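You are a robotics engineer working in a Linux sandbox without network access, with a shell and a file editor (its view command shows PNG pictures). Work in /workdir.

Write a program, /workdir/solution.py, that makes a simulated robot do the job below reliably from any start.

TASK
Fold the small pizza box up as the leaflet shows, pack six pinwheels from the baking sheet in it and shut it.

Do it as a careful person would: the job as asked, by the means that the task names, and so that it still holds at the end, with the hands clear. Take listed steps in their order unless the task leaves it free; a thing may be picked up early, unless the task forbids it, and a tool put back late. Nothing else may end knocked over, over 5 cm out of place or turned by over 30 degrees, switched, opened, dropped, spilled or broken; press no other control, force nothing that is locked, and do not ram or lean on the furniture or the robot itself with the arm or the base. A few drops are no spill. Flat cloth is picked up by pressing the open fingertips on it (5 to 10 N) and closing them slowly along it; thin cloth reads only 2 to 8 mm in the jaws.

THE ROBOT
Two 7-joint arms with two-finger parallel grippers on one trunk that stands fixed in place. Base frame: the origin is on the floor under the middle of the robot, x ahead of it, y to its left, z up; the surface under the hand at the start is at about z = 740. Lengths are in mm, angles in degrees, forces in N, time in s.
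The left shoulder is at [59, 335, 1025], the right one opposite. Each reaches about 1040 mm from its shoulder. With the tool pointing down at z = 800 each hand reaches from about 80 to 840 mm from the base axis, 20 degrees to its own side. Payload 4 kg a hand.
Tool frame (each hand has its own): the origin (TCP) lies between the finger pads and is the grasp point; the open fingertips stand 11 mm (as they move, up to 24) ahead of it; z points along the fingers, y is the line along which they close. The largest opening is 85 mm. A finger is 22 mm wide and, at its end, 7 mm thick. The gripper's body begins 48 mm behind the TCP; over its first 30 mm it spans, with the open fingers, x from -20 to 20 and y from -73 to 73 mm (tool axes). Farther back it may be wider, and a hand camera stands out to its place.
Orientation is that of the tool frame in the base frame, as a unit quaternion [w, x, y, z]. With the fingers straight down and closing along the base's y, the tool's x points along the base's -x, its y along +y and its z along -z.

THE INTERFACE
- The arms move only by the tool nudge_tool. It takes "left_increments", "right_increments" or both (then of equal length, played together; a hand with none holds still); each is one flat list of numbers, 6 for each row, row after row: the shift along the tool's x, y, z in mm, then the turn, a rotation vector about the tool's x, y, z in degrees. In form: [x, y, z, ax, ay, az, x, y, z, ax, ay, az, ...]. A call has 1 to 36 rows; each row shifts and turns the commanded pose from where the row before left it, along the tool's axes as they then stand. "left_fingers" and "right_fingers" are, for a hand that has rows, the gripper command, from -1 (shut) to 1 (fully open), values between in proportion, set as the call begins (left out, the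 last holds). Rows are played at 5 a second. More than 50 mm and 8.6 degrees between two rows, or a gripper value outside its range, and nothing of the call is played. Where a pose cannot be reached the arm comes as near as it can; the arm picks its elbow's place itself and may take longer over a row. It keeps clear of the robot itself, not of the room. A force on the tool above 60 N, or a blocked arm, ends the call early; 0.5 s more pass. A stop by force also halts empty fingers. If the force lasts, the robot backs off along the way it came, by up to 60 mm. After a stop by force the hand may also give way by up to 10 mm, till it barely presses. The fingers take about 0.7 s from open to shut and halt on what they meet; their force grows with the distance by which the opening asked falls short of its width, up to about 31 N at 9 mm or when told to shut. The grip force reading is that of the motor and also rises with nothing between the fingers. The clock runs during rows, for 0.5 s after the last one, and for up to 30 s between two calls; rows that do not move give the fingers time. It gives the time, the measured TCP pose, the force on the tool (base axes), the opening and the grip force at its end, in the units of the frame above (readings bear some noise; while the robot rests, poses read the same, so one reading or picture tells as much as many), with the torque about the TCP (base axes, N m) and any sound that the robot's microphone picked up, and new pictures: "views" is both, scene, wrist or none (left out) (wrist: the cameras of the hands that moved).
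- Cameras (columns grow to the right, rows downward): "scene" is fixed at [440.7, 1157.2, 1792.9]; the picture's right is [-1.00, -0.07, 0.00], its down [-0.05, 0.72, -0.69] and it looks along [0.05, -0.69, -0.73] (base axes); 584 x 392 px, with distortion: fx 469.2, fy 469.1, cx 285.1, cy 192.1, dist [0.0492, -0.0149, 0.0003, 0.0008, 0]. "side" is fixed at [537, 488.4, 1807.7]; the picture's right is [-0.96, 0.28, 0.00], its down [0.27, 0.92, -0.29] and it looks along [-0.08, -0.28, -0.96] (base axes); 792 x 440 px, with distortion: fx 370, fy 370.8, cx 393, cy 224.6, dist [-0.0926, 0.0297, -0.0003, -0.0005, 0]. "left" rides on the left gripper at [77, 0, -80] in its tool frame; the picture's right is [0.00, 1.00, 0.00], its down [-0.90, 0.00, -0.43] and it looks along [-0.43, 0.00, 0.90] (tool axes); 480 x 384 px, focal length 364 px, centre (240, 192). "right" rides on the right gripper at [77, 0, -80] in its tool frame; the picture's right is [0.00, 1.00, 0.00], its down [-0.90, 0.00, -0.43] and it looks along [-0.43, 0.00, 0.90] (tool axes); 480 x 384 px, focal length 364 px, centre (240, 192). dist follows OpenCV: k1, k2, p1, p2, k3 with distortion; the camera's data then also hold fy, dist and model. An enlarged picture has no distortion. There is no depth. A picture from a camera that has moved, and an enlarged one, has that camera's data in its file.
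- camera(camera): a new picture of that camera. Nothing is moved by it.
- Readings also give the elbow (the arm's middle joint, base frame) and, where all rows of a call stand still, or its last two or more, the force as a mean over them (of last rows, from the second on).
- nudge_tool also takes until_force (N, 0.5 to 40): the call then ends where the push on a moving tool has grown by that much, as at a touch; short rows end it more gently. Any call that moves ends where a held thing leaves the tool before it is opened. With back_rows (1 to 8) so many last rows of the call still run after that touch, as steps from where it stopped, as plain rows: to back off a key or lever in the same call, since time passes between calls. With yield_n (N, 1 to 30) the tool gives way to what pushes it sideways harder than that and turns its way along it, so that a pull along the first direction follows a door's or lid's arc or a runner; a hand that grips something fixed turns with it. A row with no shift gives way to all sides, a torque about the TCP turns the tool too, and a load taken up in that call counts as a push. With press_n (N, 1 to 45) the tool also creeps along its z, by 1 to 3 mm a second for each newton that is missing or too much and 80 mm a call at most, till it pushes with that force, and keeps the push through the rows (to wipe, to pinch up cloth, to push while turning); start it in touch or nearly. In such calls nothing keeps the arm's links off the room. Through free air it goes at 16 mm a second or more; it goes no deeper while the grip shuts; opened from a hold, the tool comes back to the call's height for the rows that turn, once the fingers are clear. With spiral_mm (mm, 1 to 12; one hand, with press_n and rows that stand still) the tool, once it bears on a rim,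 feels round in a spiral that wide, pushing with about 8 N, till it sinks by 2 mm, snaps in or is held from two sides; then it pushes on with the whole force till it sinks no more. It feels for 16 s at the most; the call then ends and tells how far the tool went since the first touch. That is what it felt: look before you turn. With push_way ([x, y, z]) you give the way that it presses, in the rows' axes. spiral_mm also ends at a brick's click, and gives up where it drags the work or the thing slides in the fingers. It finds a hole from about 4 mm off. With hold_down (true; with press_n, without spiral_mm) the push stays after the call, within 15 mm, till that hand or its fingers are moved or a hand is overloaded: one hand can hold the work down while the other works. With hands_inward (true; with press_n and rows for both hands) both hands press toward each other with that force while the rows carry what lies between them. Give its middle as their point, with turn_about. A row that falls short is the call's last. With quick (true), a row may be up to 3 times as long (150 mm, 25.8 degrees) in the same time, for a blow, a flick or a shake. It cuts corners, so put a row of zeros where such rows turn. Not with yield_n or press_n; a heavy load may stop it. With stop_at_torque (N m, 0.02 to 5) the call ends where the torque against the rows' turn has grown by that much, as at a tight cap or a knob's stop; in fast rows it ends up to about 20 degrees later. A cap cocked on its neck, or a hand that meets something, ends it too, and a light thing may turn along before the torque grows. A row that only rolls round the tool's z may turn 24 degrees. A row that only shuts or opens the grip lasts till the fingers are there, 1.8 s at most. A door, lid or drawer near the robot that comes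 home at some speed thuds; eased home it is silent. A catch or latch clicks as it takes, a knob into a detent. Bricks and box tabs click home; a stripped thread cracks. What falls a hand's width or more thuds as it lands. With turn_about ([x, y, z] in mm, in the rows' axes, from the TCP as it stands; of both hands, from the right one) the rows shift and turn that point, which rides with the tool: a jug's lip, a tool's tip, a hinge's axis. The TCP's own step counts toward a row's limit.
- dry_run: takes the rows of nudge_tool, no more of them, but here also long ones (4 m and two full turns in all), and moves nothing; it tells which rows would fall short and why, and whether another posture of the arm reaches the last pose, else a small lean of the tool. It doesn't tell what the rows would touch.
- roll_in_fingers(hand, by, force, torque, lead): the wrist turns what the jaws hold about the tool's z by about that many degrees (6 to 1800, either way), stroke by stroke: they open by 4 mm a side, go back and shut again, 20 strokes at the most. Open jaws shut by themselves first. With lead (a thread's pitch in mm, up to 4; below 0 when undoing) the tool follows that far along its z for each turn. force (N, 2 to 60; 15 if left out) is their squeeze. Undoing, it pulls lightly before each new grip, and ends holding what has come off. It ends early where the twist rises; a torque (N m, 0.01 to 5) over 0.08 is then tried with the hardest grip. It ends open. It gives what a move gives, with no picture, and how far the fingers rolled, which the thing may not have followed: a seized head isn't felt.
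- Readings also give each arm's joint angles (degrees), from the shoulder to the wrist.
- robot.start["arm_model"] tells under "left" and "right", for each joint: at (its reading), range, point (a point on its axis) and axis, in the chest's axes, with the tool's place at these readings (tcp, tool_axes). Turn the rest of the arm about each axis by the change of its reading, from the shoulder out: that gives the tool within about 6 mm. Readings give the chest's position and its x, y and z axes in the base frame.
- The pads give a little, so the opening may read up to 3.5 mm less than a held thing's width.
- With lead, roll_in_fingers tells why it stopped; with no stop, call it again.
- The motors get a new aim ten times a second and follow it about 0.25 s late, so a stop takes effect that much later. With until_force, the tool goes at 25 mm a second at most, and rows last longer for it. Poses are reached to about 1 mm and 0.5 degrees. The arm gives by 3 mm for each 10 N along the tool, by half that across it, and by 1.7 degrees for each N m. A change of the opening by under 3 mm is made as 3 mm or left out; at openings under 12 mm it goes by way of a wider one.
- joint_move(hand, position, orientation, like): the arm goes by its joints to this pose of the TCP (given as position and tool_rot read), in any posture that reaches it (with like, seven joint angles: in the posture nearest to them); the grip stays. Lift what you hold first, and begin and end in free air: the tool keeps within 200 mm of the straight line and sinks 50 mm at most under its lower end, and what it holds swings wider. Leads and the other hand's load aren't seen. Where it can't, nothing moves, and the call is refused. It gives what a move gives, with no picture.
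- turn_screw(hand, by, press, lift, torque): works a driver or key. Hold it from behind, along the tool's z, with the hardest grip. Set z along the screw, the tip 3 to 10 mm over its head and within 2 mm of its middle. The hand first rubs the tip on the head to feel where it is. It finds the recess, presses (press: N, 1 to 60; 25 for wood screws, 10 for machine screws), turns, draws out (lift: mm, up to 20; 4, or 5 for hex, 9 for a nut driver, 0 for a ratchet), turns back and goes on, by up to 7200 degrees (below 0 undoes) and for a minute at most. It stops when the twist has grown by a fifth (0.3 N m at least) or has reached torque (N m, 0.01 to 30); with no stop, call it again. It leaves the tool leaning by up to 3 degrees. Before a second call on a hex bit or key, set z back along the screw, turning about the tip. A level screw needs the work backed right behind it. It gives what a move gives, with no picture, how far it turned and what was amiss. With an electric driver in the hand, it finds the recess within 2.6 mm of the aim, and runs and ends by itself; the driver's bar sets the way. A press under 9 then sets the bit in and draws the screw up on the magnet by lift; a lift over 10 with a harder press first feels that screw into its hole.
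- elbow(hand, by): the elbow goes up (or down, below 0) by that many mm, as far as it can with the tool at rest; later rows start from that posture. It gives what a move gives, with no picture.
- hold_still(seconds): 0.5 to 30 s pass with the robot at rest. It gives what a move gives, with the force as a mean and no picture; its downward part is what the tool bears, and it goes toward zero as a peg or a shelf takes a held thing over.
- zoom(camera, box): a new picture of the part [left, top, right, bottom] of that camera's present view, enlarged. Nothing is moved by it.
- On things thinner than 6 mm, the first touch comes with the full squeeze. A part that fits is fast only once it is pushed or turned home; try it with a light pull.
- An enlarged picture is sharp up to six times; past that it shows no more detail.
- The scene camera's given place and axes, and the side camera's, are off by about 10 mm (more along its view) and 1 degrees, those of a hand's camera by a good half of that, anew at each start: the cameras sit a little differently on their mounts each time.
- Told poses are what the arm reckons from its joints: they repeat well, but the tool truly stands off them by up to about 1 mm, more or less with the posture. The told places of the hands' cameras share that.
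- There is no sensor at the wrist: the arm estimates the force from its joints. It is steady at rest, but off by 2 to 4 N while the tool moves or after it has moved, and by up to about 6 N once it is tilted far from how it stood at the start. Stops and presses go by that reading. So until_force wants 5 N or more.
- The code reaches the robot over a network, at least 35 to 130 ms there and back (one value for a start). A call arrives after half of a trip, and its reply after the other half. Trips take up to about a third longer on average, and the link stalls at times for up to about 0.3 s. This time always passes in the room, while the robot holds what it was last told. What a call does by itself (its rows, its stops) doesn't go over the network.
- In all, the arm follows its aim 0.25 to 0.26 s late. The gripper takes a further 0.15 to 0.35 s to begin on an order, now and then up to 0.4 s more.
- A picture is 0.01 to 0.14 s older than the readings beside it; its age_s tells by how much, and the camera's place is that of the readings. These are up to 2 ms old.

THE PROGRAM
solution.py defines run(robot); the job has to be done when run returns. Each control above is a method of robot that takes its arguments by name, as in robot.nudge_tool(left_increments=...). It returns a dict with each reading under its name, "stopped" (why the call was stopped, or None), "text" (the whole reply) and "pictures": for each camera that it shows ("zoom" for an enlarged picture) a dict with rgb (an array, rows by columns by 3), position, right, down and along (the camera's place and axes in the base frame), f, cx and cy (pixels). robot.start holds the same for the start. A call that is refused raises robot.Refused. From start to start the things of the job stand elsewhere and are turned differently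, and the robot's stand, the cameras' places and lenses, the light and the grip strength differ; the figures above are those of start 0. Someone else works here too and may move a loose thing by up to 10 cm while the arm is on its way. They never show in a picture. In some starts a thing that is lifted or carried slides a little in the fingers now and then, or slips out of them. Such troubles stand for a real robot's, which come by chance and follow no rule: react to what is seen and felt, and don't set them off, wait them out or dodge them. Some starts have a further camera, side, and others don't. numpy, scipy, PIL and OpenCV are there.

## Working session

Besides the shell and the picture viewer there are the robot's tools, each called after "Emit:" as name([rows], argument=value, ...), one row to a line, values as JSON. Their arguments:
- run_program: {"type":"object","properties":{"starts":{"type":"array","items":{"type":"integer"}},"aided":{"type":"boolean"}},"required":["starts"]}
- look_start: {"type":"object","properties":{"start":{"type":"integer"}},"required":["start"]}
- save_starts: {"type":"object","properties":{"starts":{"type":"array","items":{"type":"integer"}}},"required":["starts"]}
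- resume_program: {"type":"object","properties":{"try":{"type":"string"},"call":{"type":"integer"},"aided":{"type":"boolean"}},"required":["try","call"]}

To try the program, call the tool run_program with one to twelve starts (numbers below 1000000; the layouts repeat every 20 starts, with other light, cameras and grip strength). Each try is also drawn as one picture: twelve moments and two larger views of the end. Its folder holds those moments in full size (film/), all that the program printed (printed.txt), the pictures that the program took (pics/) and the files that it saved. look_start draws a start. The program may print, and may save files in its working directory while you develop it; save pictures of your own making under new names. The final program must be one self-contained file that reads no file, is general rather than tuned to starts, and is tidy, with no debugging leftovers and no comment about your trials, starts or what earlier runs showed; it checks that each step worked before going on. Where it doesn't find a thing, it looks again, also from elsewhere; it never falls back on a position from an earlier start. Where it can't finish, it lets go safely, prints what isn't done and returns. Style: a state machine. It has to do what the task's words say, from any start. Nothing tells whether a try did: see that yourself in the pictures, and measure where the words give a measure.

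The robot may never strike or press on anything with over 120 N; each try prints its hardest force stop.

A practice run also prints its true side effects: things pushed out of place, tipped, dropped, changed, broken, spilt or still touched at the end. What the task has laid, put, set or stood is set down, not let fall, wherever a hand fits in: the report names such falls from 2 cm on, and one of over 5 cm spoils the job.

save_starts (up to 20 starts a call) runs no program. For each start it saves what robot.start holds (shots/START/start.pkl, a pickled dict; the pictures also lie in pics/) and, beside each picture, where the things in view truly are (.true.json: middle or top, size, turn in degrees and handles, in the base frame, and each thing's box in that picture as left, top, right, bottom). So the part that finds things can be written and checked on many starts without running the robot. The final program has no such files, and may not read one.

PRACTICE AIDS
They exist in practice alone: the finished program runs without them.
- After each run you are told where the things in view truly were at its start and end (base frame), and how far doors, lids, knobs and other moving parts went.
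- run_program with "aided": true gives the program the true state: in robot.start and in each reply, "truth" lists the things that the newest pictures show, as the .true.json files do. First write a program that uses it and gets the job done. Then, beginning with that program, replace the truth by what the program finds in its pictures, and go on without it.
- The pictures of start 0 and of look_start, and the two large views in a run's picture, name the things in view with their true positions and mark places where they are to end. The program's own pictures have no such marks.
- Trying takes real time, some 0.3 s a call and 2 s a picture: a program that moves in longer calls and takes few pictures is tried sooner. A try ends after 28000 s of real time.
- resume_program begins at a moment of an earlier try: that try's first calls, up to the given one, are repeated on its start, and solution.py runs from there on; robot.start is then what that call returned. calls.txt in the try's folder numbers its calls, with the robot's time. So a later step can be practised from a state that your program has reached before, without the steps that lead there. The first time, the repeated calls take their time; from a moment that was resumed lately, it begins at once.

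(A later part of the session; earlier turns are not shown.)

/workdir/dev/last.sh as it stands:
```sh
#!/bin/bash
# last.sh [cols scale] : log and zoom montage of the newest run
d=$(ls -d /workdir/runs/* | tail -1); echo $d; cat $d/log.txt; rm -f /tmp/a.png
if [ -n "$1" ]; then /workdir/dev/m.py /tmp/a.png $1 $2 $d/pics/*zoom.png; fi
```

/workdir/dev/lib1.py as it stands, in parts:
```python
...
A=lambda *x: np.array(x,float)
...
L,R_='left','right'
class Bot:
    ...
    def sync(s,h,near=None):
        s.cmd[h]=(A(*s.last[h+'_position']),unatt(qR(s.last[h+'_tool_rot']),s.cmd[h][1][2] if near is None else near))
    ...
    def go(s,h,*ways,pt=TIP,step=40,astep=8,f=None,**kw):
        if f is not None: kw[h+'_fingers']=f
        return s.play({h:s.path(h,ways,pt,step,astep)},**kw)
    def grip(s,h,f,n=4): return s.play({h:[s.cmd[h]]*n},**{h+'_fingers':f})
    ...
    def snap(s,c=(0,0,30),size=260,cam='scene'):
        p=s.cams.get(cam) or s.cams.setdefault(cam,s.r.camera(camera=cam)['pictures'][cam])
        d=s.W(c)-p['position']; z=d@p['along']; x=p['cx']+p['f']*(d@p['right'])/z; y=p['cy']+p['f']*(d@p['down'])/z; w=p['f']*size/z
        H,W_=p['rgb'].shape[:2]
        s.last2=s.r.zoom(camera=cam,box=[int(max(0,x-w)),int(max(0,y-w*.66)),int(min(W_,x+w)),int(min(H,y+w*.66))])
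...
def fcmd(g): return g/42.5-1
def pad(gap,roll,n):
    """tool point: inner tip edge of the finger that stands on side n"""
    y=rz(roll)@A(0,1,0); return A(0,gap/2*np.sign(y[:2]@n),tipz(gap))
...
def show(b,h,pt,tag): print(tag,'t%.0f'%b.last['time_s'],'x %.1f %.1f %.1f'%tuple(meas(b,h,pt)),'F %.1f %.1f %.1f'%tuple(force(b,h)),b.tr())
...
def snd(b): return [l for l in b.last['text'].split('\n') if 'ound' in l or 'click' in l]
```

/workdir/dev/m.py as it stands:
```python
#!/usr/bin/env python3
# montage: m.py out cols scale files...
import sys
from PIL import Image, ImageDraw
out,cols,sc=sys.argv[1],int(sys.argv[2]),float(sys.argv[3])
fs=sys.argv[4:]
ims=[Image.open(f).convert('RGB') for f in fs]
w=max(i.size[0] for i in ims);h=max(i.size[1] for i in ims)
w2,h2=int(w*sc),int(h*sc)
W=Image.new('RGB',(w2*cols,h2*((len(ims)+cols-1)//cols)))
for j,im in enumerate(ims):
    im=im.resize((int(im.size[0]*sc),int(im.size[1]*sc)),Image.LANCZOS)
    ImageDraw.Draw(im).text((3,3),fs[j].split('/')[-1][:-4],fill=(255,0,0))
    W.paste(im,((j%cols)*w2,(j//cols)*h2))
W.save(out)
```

Emit:
run_program(starts=[7], aided=true)

```text
start 7: the program ran to its end; ended at 238 s after 90 calls; force stops 0; side effects: pizzabox is still touched; picture: runs/026_start7/film.png
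truly, at the start (base frame, mm): small pizza box middle [453.0, 176.0, 741.0], turned 0.0 degrees; pinwheel middle [374.0, -187.0, 755.0], turned 144.0 degrees; small pizza box inside top [453.0, 178.0, 743.0], turned 0.0 degrees; pinwheel middle [408.0, -294.0, 755.0], turned 133.0 degrees; pinwheel middle [480.0, -151.0, 755.0], turned -162.0 degrees; pinwheel middle [444.0, -222.0, 755.0], turned -23.0 degrees; pinwheel middle [338.0, -259.0, 755.0], turned -109.0 degrees; pinwheel middle [410.0, -116.0, 755.0], turned -106.0 degrees; small pizza box right front ear middle [574.0, 48.0, 741.0], turned to -0.0 degrees (shut 90.0, open 0.0); small pizza box right side middle [575.0, 176.0, 741.0], turned to 0.0 degrees (shut 90.0, open 0.0); small pizza box front wall middle [453.0, 50.0, 741.0], turned to -0.0 degrees (shut 90.0, open 0.0); small pizza box wall top middle [452.0, 22.0, 741.0], turned to -0.0 degrees (shut 90.0, open 0.0); small pizza box inner wall middle [452.0, -5.0, 741.0], turned to 0.0 degrees (shut 90.0, open 0.0); pizza box leaflet middle [775.0, 113.0, 873.0], turned -94.0 degrees; baking sheet middle [409.0, -205.0, 744.0], turned 153.0 degrees; box of yellow cornmeal middle [835.0, -330.0, 825.0], turned -100.0 degrees
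truly, at the end (base frame, mm): small pizza box middle [461.0, 179.0, 741.0], turned 0.0 degrees; pinwheel middle [374.0, -187.0, 755.0], turned 144.0 degrees; small pizza box inside top [461.0, 181.0, 743.0], turned 0.0 degrees; pinwheel middle [408.0, -294.0, 755.0], turned 133.0 degrees; pinwheel middle [480.0, -151.0, 755.0], turned -162.0 degrees; pinwheel middle [444.0, -222.0, 755.0], turned -23.0 degrees; pinwheel middle [338.0, -259.0, 755.0], turned -109.0 degrees; pinwheel middle [410.0, -116.0, 755.0], turned -106.0 degrees; small pizza box right side middle [560.0, 179.0, 766.0], turned to 83.5 degrees (shut 90.0, open 0.0); small pizza box inner wall middle [461.0, 68.0, 801.0], turned to 32.6 degrees (shut 90.0, open 0.0); small pizza box back wall middle [460.0, 305.0, 742.0], turned to 0.0 degrees (shut 90.0, open 0.0); small pizza box wall top middle [461.0, 48.0, 783.0], turned to 57.9 degrees (shut 90.0, open 0.0); small pizza box right back ear middle [560.0, 305.0, 766.0], turned to -0.8 degrees (shut 90.0, open 0.0); small pizza box front wall middle [461.0, 62.0, 761.0], turned to 51.5 degrees (shut 90.0, open 0.0); small pizza box left front ear middle [391.0, 77.0, 769.0], turned to 82.9 degrees (shut 90.0, open 0.0); small pizza box right front ear middle [532.0, 77.0, 769.0], turned to 82.2 degrees (shut 90.0, open 0.0)
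truly, parts that move: small pizza box right front ear turns from 90 (shut) to 0 (open) degrees: -0 at the start, -12.6 to 137.6 on the way, 82.2 at the end; small pizza box right side turns from 90 (shut) to 0 (open) degrees: 0 at the start, 0 to 140.6 on the way, 83.5 at the end; small pizza box front wall turns from 90 (shut) to 0 (open) degrees: -0 at the start, -0.1 to 92 on the way, 51.5 at the end; small pizza box wall top turns from 90 (shut) to 0 (open) degrees: -0 at the start, -0 to 98.9 on the way, 57.9 at the end; small pizza box inner wall turns from 90 (shut) to 0 (open) degrees: 0 at the start, 0 to 62.5 on the way, 32.6 at the end; small pizza box left side turns from 90 (shut) to 0 (open) degrees: 0 at the start, 0 to 142.1 on the way, 84.5 at the end; small pizza box left front ear turns from 90 (shut) to 0 (open) degrees: -0 at the start, -16.8 to 137.1 on the way, 82.9 at the end; small pizza box back wall turns from 90 (shut) to 0 (open) degrees: -0 at the start, -0 to -0 on the way, 0 at the end
```

```bash
cd /workdir && dev/last.sh 4 0.4 | sed 's/box 4[0-9,]* y0 t0//; s/[LR]BE=[-0-9.]* //g'
```

```text
/workdir/runs/026_start7
press z0=0.6 t27 x 143.3 -8.5 -0.0 F 17.1 -0.4 1.0  
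up t32 x 132.3 -7.3 30.2 F 11.9 2.0 -1.6  RS=38.2 
back t34 x 145.2 -9.1 25.7 F -1.5 0.4 -1.0  RS=14 
over t40 x 70.4 -10.7 28.3 F 4.3 -0.3 11.0  RS=137.8 RFE=-5.2 
set  RS=83.4 
SHORT right 25.3 [30.7, 43.5, -21.0, 110.6, 50.7, -0.7, 66.8] [-2.2, 0.2, 0.6] []
press z0=0.4 t76 x -143.4 0.6 -0.2 F -13.4 -1.4 10.6  RS=83.3 
up t82 x -131.1 -0.9 23.6 F -12.5 -3.1 -0.5  LS=29.3 RS=83.3 
back t83 x -143.9 -1.0 26.2 F -0.8 0.6 0.2  LS=8.5 RS=83.3 
over t90 x -68.0 2.2 28.0 F -8.0 0.1 11.7  LS=139 RS=83.3 LFE=-7.3 
set  LS=84.3 RS=83.3 LFE=-5 
ear over r e 1.0 0.6 -0.9 F -1.1 -0.1 1.5 g 0.0 |  LS=84.5 RS=83.3 LFE=137.1 
set  LS=82.4 RS=83.3 LFE=79.8 
repush t126 x -109.2 -69.2 37.7 F -5.3 0.0 1.3  LS=92 RS=83.3 LFE=79.8 
ear over r e 0.1 0.7 -1.0 F -0.9 0.6 0.6 g 0.0 |  RS=82.9 LFE=79.8 RFE=137.6 
set  LS=84.5 RS=81.1 RFE=80.5 
repush t150 x 109.1 -69.6 37.9 F -1.5 -0.8 -0.6  LS=84.5 RS=91.5 RFE=80.5 
press z0=0.8 t164 x 13.4 -202.5 -0.3 F -3.3 -12.2 11.3  RS=83.5 LFE=79.8 RFE=80.5 
up t171 x 13.4 -188.0 35.7 F -2.9 -10.6 4.9  RS=83.5 LFE=79.8 RFE=80.5 WT=28.5 IW=15.5 
back t172 x 12.0 -205.0 35.7 F -2.0 1.4 -1.4  RS=83.5 LFE=79.8 RFE=80.5 WT=9.1 
over t178 x 12.9 -135.4 39.4 F -0.6 -3.1 1.0  RS=83.5 LFE=79.8 RFE=80.4 FW=6.3 WT=97 IW=12.4 
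set  RS=83.5 LFE=79.8 RFE=80.4 WT=56.7 IW=3.2 
press z0=0.2 t200 x 13.0 -149.3 -0.6 F -3.6 -13.1 10.2  RS=83.5 LFE=79.8 RFE=80.4 WT=88.3 IW=6.8 
up t207 x 13.1 -136.4 32.3 F -2.8 -10.7 4.1  RS=83.5 LFE=79.8 RFE=80.4 FW=41.6 WT=62.8 IW=3.3 
back t208 x 11.9 -153.6 32.5 F -2.1 -0.6 -0.6  RS=83.5 LFE=79.8 RFE=80.4 FW=18.6 WT=59 IW=3.2 
FW t214 x 0.9 -106.2 37.4 F -2.8 -3.3 2.0  RS=80.7 LFE=88 RFE=88.3 FW=82.4 WT=56.3 IW=3.2 
g62 t217 x 0.5 -103.9 37.3 F 0.1 0.5 3.0  RS=81.1 LFE=93.1 RFE=93.2 FW=86.6 WT=55.5 IW=3.8 
g49 t219 x 0.7 -103.9 37.4 F -2.4 1.5 1.6  RS=81.8 LFE=94.1 RFE=94.1 FW=87.3 WT=58.1 IW=4.3 
g36 t222 x 0.6 -103.4 38.1 F -3.1 -1.4 2.7  RS=82.7 LFE=95.1 RFE=95.1 FW=87.9 WT=61.7 IW=5.1 
B3 t223 x 0.6 -104.1 36.3 F -3.9 -0.3 3.0  RS=85.3 LFE=95.6 RFE=95.7 FW=88.2 WT=72.3 IW=7 
B3 t224 x 0.2 -104.6 35.8 F -2.1 -0.1 3.3  RS=87.3 LFE=96.8 RFE=97 FW=89.6 WT=80.3 IW=7.6 
B3 t226 x 0.5 -104.1 34.9 F -2.1 -2.5 7.0  RS=89.1 LFE=97.6 RFE=97.8 FW=90.8 WT=85.3 IW=12.3 
B3 t227 x 0.8 -102.6 32.4 F -1.9 -0.9 8.8  RS=91.6 LFE=95.4 RFE=95.4 FW=90.7 WT=97.4 IW=15.7 
B3 t229 x 0.8 -103.3 30.8 F -1.9 -1.6 10.8  RS=91.6 LFE=93.5 RFE=93.5 FW=90.6 WT=98.9 IW=29.7 
STOP stopped in row 3 (right hand): the held thing left the tool; the commanded pose is now the measured one
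B4 g23.9 f3.9 [] t231 x 0.8 -102.8 28.7 F -2.5 -1.7 8.4  RS=91.6 LFE=91.6 RFE=91.6 FW=90.6 WT=98.4 IW=44.9 
B4 g18.5 f16.8 [] t233 x 0.5 -101.0 27.5 F -0.8 1.7 4.9  RS=91.5 LFE=89.6 RFE=89.6 FW=89.7 WT=97.8 IW=59.5 
B4 g17.6 f35.5 [] t234 x 0.6 -99.3 27.5 F -1.5 3.4 3.7  RS=91.4 LFE=89.6 RFE=89.6 FW=88.8 WT=96.8 IW=62.4 
open t237 x 0.4 -98.2 29.5 F -2.0 1.3 2.2  RS=90.2 LFE=89.5 RFE=89.5 FW=88 WT=92.9 IW=47.3 
up t238 x -0.0 -102.0 120.2 F -1.6 -0.2 1.0  RS=83.5 LFE=82.9 RFE=82.2 FW=51.5 WT=57.9 IW=32.6 
```

```bash
cd /workdir
tail -n 12 runs/026_start7/calls.txt; cat dev/lib1.py > solution.py && cat >> solution.py <<'E'
def run(robot):
    b=Bot(robot); h=R_; u=0; roll=0
    b.sync(h)
    T=lambda z,l:(u,-103.5,z,0,-l,roll)
    ptt=pad(36,roll,A(0,-1)); show(b,h,ptt,'start')
    b.go(h,T(11,0),pt=ptt,step=3); show(b,h,ptt,'low')
    for g in (27,19,12,0):
        b.grip(h,fcmd(g),3)
        ptt=pad(max(g,9),roll,A(0,-1))
        b.go(h,T(11,0),pt=ptt); show(b,h,ptt,'B4 g%s f%s %s'%(b.last[h+'_finger_gap'],b.last[h+'_finger_force'],snd(b)))
    b.snap((0,-100,30),160)
    b.grip(h,fcmd(30)); show(b,h,ptt,'open'); b.sync(h)
    b.go(h,(u,-98,120),views='both'); show(b,h,ptt,'up')
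    b.snap((0,-100,30),160)
E
```

```text
79 225.7 s nudge_tool
80 227.2 s nudge_tool
81 228.6 s nudge_tool
82 228.7 s zoom
83 230.2 s nudge_tool
84 231.2 s nudge_tool
85 232.8 s nudge_tool
86 234.4 s nudge_tool
87 234.5 s zoom
88 236.8 s nudge_tool
89 238.0 s nudge_tool
90 238.1 s zoom
```

Emit:
resume_program(try="runs/026_start7", call=81, aided=true)

```text
start 7: the program ran to its end; ended at 245 s after 14 calls; force stops 0; side effects: pizzabox is still touched; picture: runs/027_start7/film.png
truly, at the start (base frame, mm): small pizza box middle [453.0, 176.0, 741.0], turned 0.0 degrees; pinwheel middle [374.0, -187.0, 755.0], turned 144.0 degrees; small pizza box inside top [453.0, 178.0, 743.0], turned 0.0 degrees; pinwheel middle [408.0, -294.0, 755.0], turned 133.0 degrees; pinwheel middle [480.0, -151.0, 755.0], turned -162.0 degrees; pinwheel middle [444.0, -222.0, 755.0], turned -23.0 degrees; pinwheel middle [338.0, -259.0, 755.0], turned -109.0 degrees; pinwheel middle [410.0, -116.0, 755.0], turned -106.0 degrees; small pizza box right front ear middle [574.0, 48.0, 741.0], turned to -0.0 degrees (shut 90.0, open 0.0); small pizza box right side middle [575.0, 176.0, 741.0], turned to 0.0 degrees (shut 90.0, open 0.0); small pizza box front wall middle [453.0, 50.0, 741.0], turned to -0.0 degrees (shut 90.0, open 0.0); small pizza box wall top middle [452.0, 22.0, 741.0], turned to -0.0 degrees (shut 90.0, open 0.0); small pizza box inner wall middle [452.0, -5.0, 741.0], turned to 0.0 degrees (shut 90.0, open 0.0); pizza box leaflet middle [775.0, 113.0, 873.0], turned -94.0 degrees; baking sheet middle [409.0, -205.0, 744.0], turned 153.0 degrees; box of yellow cornmeal middle [835.0, -330.0, 825.0], turned -100.0 degrees
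truly, at the end (base frame, mm): small pizza box middle [461.0, 179.0, 741.0], turned 0.0 degrees; pinwheel middle [374.0, -187.0, 755.0], turned 144.0 degrees; small pizza box inside top [461.0, 180.0, 743.0], turned 0.0 degrees; pinwheel middle [408.0, -294.0, 755.0], turned 133.0 degrees; pinwheel middle [480.0, -151.0, 755.0], turned -162.0 degrees; pinwheel middle [444.0, -222.0, 755.0], turned -23.0 degrees; pinwheel middle [338.0, -259.0, 755.0], turned -109.0 degrees; pinwheel middle [410.0, -116.0, 755.0], turned -106.0 degrees; small pizza box inner wall middle [461.0, 69.0, 800.0], turned to 36.1 degrees (shut 90.0, open 0.0); small pizza box right side middle [560.0, 179.0, 766.0], turned to 83.5 degrees (shut 90.0, open 0.0); small pizza box wall top middle [461.0, 48.0, 783.0], turned to 58.1 degrees (shut 90.0, open 0.0); small pizza box back wall middle [460.0, 305.0, 741.0], turned to 0.0 degrees (shut 90.0, open 0.0); small pizza box front wall middle [461.0, 62.0, 761.0], turned to 51.5 degrees (shut 90.0, open 0.0); small pizza box right back ear middle [560.0, 305.0, 766.0], turned to -0.8 degrees (shut 90.0, open 0.0); small pizza box left front ear middle [391.0, 77.0, 769.0], turned to 82.9 degrees (shut 90.0, open 0.0); small pizza box right front ear middle [532.0, 77.0, 769.0], turned to 82.2 degrees (shut 90.0, open 0.0)
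truly, parts that move: small pizza box right front ear turns from 90 (shut) to 0 (open) degrees: -0 at the start, -12.6 to 137.6 on the way, 82.2 at the end; small pizza box right side turns from 90 (shut) to 0 (open) degrees: 0 at the start, 0 to 140.6 on the way, 83.5 at the end; small pizza box front wall turns from 90 (shut) to 0 (open) degrees: -0 at the start, -0.1 to 92 on the way, 51.5 at the end; small pizza box wall top turns from 90 (shut) to 0 (open) degrees: -0 at the start, -0 to 98.9 on the way, 58.1 at the end; small pizza box inner wall turns from 90 (shut) to 0 (open) degrees: 0 at the start, 0 to 62.2 on the way, 36.1 at the end; small pizza box left side turns from 90 (shut) to 0 (open) degrees: 0 at the start, 0 to 142.1 on the way, 84.5 at the end; small pizza box left front ear turns from 90 (shut) to 0 (open) degrees: -0 at the start, -16.8 to 137.1 on the way, 82.9 at the end; small pizza box back wall turns from 90 (shut) to 0 (open) degrees: -0 at the start, -0 to -0 on the way, 0 at the end
```

```bash
cd /workdir && dev/last.sh 2 0.6 | sed 's/box 4[0-9,]* y0 t0//; s/[LR]BE=[-0-9.]* //g'
```

```text
/workdir/runs/027_start7
start t229 x 0.7 -103.4 30.9 F -1.9 -1.6 10.8  RS=91.6 LFE=93.5 RFE=93.5 FW=90.6 WT=98.9 IW=29.7 
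low t231 x 1.1 -103.4 13.4 F -1.5 -1.7 15.6  RS=91.5 LFE=91.1 RFE=91.2 FW=90.5 WT=98.7 IW=57.3 
B4 g40.7 f23.7 [] t234 x 1.0 -99.6 12.7 F -1.2 4.1 12.8  RS=91.5 LFE=89.6 RFE=89.6 FW=89.7 WT=98.3 IW=59.1 
B4 g39.9 f20.7 [] t236 x 1.1 -96.1 12.4 F 1.3 8.3 10.7  RS=91.5 LFE=89.6 RFE=89.6 FW=88.8 WT=97.9 IW=60.7 
SHORT right 10.3 [25.4, 59.6, -42.4, 75.7, 42.1, 59.4, 106.0] [0.0, 7.5, 16.5] []
B4 g35.3 f21.7 [] t238 x 1.2 -94.4 16.3 F 0.0 7.5 16.5  RS=91.5 LFE=89.6 RFE=89.6 FW=88.7 WT=97.4 IW=61.6 
SHORT right 10.3 [25.3, 59.6, -42.4, 75.9, 42.1, 59.2, 106.0] [0.0, 6.7, 17.1] []
SHORT right 11.7 [25.1, 59.3, -42.5, 76.1, 42.1, 59.2, 106.1] [-0.5, 8.4, 19.6] []
B4 g32.3 f19.9 [] t240 x 1.2 -94.1 18.5 F -0.5 8.4 19.6  RS=91.4 LFE=89.6 RFE=89.6 FW=88.7 WT=97 IW=62.1 
SHORT right 13.0 [24.2, 58.6, -42.8, 77.1, 41.9, 58.7, 106.3] [-1.4, 2.2, 2.8] []
open t244 x 1.7 -98.4 23.0 F -1.4 2.2 2.8  RS=89.6 LFE=89.5 RFE=89.5 FW=88.3 WT=93.6 IW=54.8 
SHORT right 18.8 [24.0, 53.2, -45.4, 72.0, 37.2, 69.9, 109.5] [-2.5, -1.3, 0.4] []
up t245 x -0.7 -105.9 101.2 F -2.5 -1.3 0.4  RS=83.5 LFE=82.9 RFE=82.2 FW=51.5 WT=58.1 IW=36.1 
```

```bash
cd /workdir
cat dev/lib1.py > solution.py && cat >> solution.py <<'E'
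def run(robot):
    b=Bot(robot); h=R_; u=0; roll=0
    b.sync(h)
    T=lambda z,l:(u,-103.5,z,0,-l,roll)
    ptt=pad(36,roll,A(0,-1))
    S=lambda t: show(b,h,ptt,'%s g%s f%s %s'%(t,b.last[h+'_finger_gap'],b.last[h+'_finger_force'],snd(b)))
    b.go(h,T(21,0),pt=ptt,step=3); S('low')
    for g in (26,17):
        b.grip(h,fcmd(g),3)
        ptt=pad(max(g,9),roll,A(0,-1))
        b.go(h,T(21,0),pt=ptt); S('B4')
    b.grip(h,-1,3); S('shut')
    for l in (5,10,15,20):
        ptt=pad(b.last[h+'_finger_gap'],roll,A(0,-1))
        b.go(h,T(21+l*.15,l),pt=ptt,astep=2); S('lean%d'%l)
        if b.last[h+'_finger_gap']<12: break
    ptt=pad(10,roll,A(0,-1))
    b.go(h,T(20,0),pt=ptt,astep=2); S('lean0')
    b.go(h,T(12,0),pt=ptt,step=2); S('down')
    b.go(h,T(20,0),pt=ptt,step=2)
    b.snap((0,-100,30),160)
    b.grip(h,fcmd(30)); S('open'); b.sync(h)
    b.go(h,(u,-98,120),views='both'); show(b,h,ptt,'up')
    b.snap((0,-100,30),160)
E
```

```text
(no output)
```

Emit:
resume_program(try="runs/026_start7", call=81, aided=true)

```text
start 7: the program ran to its end; ended at 252 s after 18 calls; force stops 0; side effects: pizzabox is still touched; picture: runs/028_start7/film.png
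truly, at the start (base frame, mm): small pizza box middle [453.0, 176.0, 741.0], turned 0.0 degrees; pinwheel middle [374.0, -187.0, 755.0], turned 144.0 degrees; small pizza box inside top [453.0, 178.0, 743.0], turned 0.0 degrees; pinwheel middle [408.0, -294.0, 755.0], turned 133.0 degrees; pinwheel middle [480.0, -151.0, 755.0], turned -162.0 degrees; pinwheel middle [444.0, -222.0, 755.0], turned -23.0 degrees; pinwheel middle [338.0, -259.0, 755.0], turned -109.0 degrees; pinwheel middle [410.0, -116.0, 755.0], turned -106.0 degrees; small pizza box right front ear middle [574.0, 48.0, 741.0], turned to -0.0 degrees (shut 90.0, open 0.0); small pizza box right side middle [575.0, 176.0, 741.0], turned to 0.0 degrees (shut 90.0, open 0.0); small pizza box front wall middle [453.0, 50.0, 741.0], turned to -0.0 degrees (shut 90.0, open 0.0); small pizza box wall top middle [452.0, 22.0, 741.0], turned to -0.0 degrees (shut 90.0, open 0.0); small pizza box inner wall middle [452.0, -5.0, 741.0], turned to 0.0 degrees (shut 90.0, open 0.0); pizza box leaflet middle [775.0, 113.0, 873.0], turned -94.0 degrees; baking sheet middle [409.0, -205.0, 744.0], turned 153.0 degrees; box of yellow cornmeal middle [835.0, -330.0, 825.0], turned -100.0 degrees
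truly, at the end (base frame, mm): small pizza box middle [461.0, 179.0, 741.0], turned 0.0 degrees; pinwheel middle [374.0, -187.0, 755.0], turned 144.0 degrees; small pizza box inside top [461.0, 181.0, 743.0], turned 0.0 degrees; pinwheel middle [408.0, -294.0, 755.0], turned 133.0 degrees; pinwheel middle [410.0, -116.0, 755.0], turned -106.0 degrees; small pizza box right side middle [558.0, 179.0, 766.0], turned to 88.3 degrees (shut 90.0, open 0.0); small pizza box wall top middle [461.0, 80.0, 792.0], turned to 69.6 degrees (shut 90.0, open 0.0); small pizza box back wall middle [460.0, 305.0, 741.0], turned to 0.0 degrees (shut 90.0, open 0.0); small pizza box inner wall middle [461.0, 84.0, 769.0], turned to 108.7 degrees (shut 90.0, open 0.0); small pizza box front wall middle [461.0, 77.0, 766.0], turned to 89.8 degrees (shut 90.0, open 0.0); small pizza box right front ear middle [529.0, 81.0, 767.0], turned to 89.6 degrees (shut 90.0, open 0.0); small pizza box left front ear middle [393.0, 80.0, 767.0], turned to 89.6 degrees (shut 90.0, open 0.0); small pizza box left side middle [364.0, 179.0, 766.0], turned to 88.3 degrees (shut 90.0, open 0.0); small pizza box left back ear middle [361.0, 304.0, 766.0], turned to -4.9 degrees (shut 90.0, open 0.0); small pizza box lid middle [460.0, 426.0, 742.0], turned to -0.0 degrees (shut 90.0, open 0.0); small pizza box right lid wing middle [571.0, 430.0, 742.0], turned to 0.0 degrees (shut 90.0, open 0.0)
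truly, parts that move: small pizza box right front ear turns from 90 (shut) to 0 (open) degrees: -0 at the start, -0 to 93.5 on the way, 89.6 at the end; small pizza box right side turns from 90 (shut) to 0 (open) degrees: 0 at the start, 0 to 91.6 on the way, 88.3 at the end; small pizza box front wall turns from 90 (shut) to 0 (open) degrees: -0 at the start, -0 to 90.6 on the way, 89.8 at the end; small pizza box wall top turns from 90 (shut) to 0 (open) degrees: -0 at the start, -0 to 99 on the way, 69.6 at the end; small pizza box inner wall turns from 90 (shut) to 0 (open) degrees: 0 at the start, 0 to 108.8 on the way, 108.7 at the end; small pizza box left front ear turns from 90 (shut) to 0 (open) degrees: 93.5 at the start, 89.5 to 93.5 on the way, 89.6 at the end; small pizza box back wall turns from 90 (shut) to 0 (open) degrees: 0 at the start, 0 to 0 on the way, 0 at the end; small pizza box left side turns from 90 (shut) to 0 (open) degrees: 91.6 at the start, 88.3 to 91.6 on the way, 88.3 at the end
```

```bash
cd /workdir && dev/last.sh 2 0.6 | sed 's/box 4[0-9,]* y0 t0//; s/[LR]BE=[-0-9.]* //g'
```

```text
/workdir/runs/028_start7
low g39.3 f6.7 [] t230 x 0.5 -103.7 22.2 F -4.1 -2.3 14.8  LS=91.6 RS=91.6 LFE=92.6 RFE=92.6 FW=90.6 WT=99 IW=47.2 
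B4 g31.9 f20.9 [] t233 x 0.5 -102.2 22.4 F -2.2 0.0 12.7  LS=91.5 RS=91.5 LFE=90.1 RFE=90.1 FW=90.3 WT=98.7 IW=57.6 
B4 g20.4 f15.1 [] t235 x 1.0 -101.2 23.2 F -1.3 1.5 12.4  LS=91.5 RS=91.5 LFE=89.7 RFE=89.7 FW=90.2 WT=97.8 IW=59 
shut g19.1 f33.5 [] t236 x 0.8 -102.2 23.4 F -2.6 -1.4 13.4  LS=91 RS=91 LFE=89.6 RFE=89.6 FW=89 WT=96.6 IW=62.3 
lean5 g16.8 f25.0 [] t238 x 0.8 -104.4 23.3 F -4.2 -5.1 12.3  LS=89.7 RS=89.5 LFE=89.5 RFE=89.5 FW=88.6 WT=86.2 IW=77.7 
lean10 g15.1 f35.4 [] t240 x 1.0 -103.8 22.5 F -2.8 -0.7 10.2  LS=89.6 RS=89.4 LFE=89.5 RFE=89.5 FW=88.7 WT=79.5 IW=88.1 
lean15 g14.7 f35.9 [] t241 x 0.9 -102.9 22.5 F -1.8 0.7 10.1  LS=89.5 RS=89.3 LFE=89.5 RFE=89.5 FW=88.9 WT=73.3 IW=96.5 
lean20 g16.8 f35.7 [] t242 x 1.0 -101.7 22.8 F 0.0 7.1 6.9  LS=89.5 RS=89.3 LFE=89.5 RFE=89.5 FW=88.5 WT=65.6 IW=99.2 
lean0 g14.1 f35.7 [] t245 x 0.8 -101.5 23.4 F -2.3 0.0 15.2  LS=88.3 RS=88.3 LFE=89.5 RFE=89.6 FW=89.2 WT=74.8 IW=95.6 
SHORT right 11.6 [24.7, 58.7, -42.5, 76.3, 41.5, 59.9, 106.5] [-6.1, -3.5, 29.0] []
down g14.1 f36.5 [] t246 x 0.8 -101.5 23.4 F -6.1 -3.5 29.0  LS=88.3 RS=88.3 LFE=89.7 RFE=89.8 FW=89.3 WT=74.2 IW=96.6 
open g30.4 f0.0 [] t251 x 0.6 -101.6 23.7 F -1.5 0.0 1.4  LS=88.3 RS=88.3 LFE=89.6 RFE=89.6 FW=89.8 WT=69.6 IW=108.8 
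up t252 x 0.4 -103.0 110.0 F -0.7 0.4 -0.9  LS=88.3 RS=88.3 LFE=89.6 RFE=89.6 FW=89.8 WT=69.6 IW=108.7 
```

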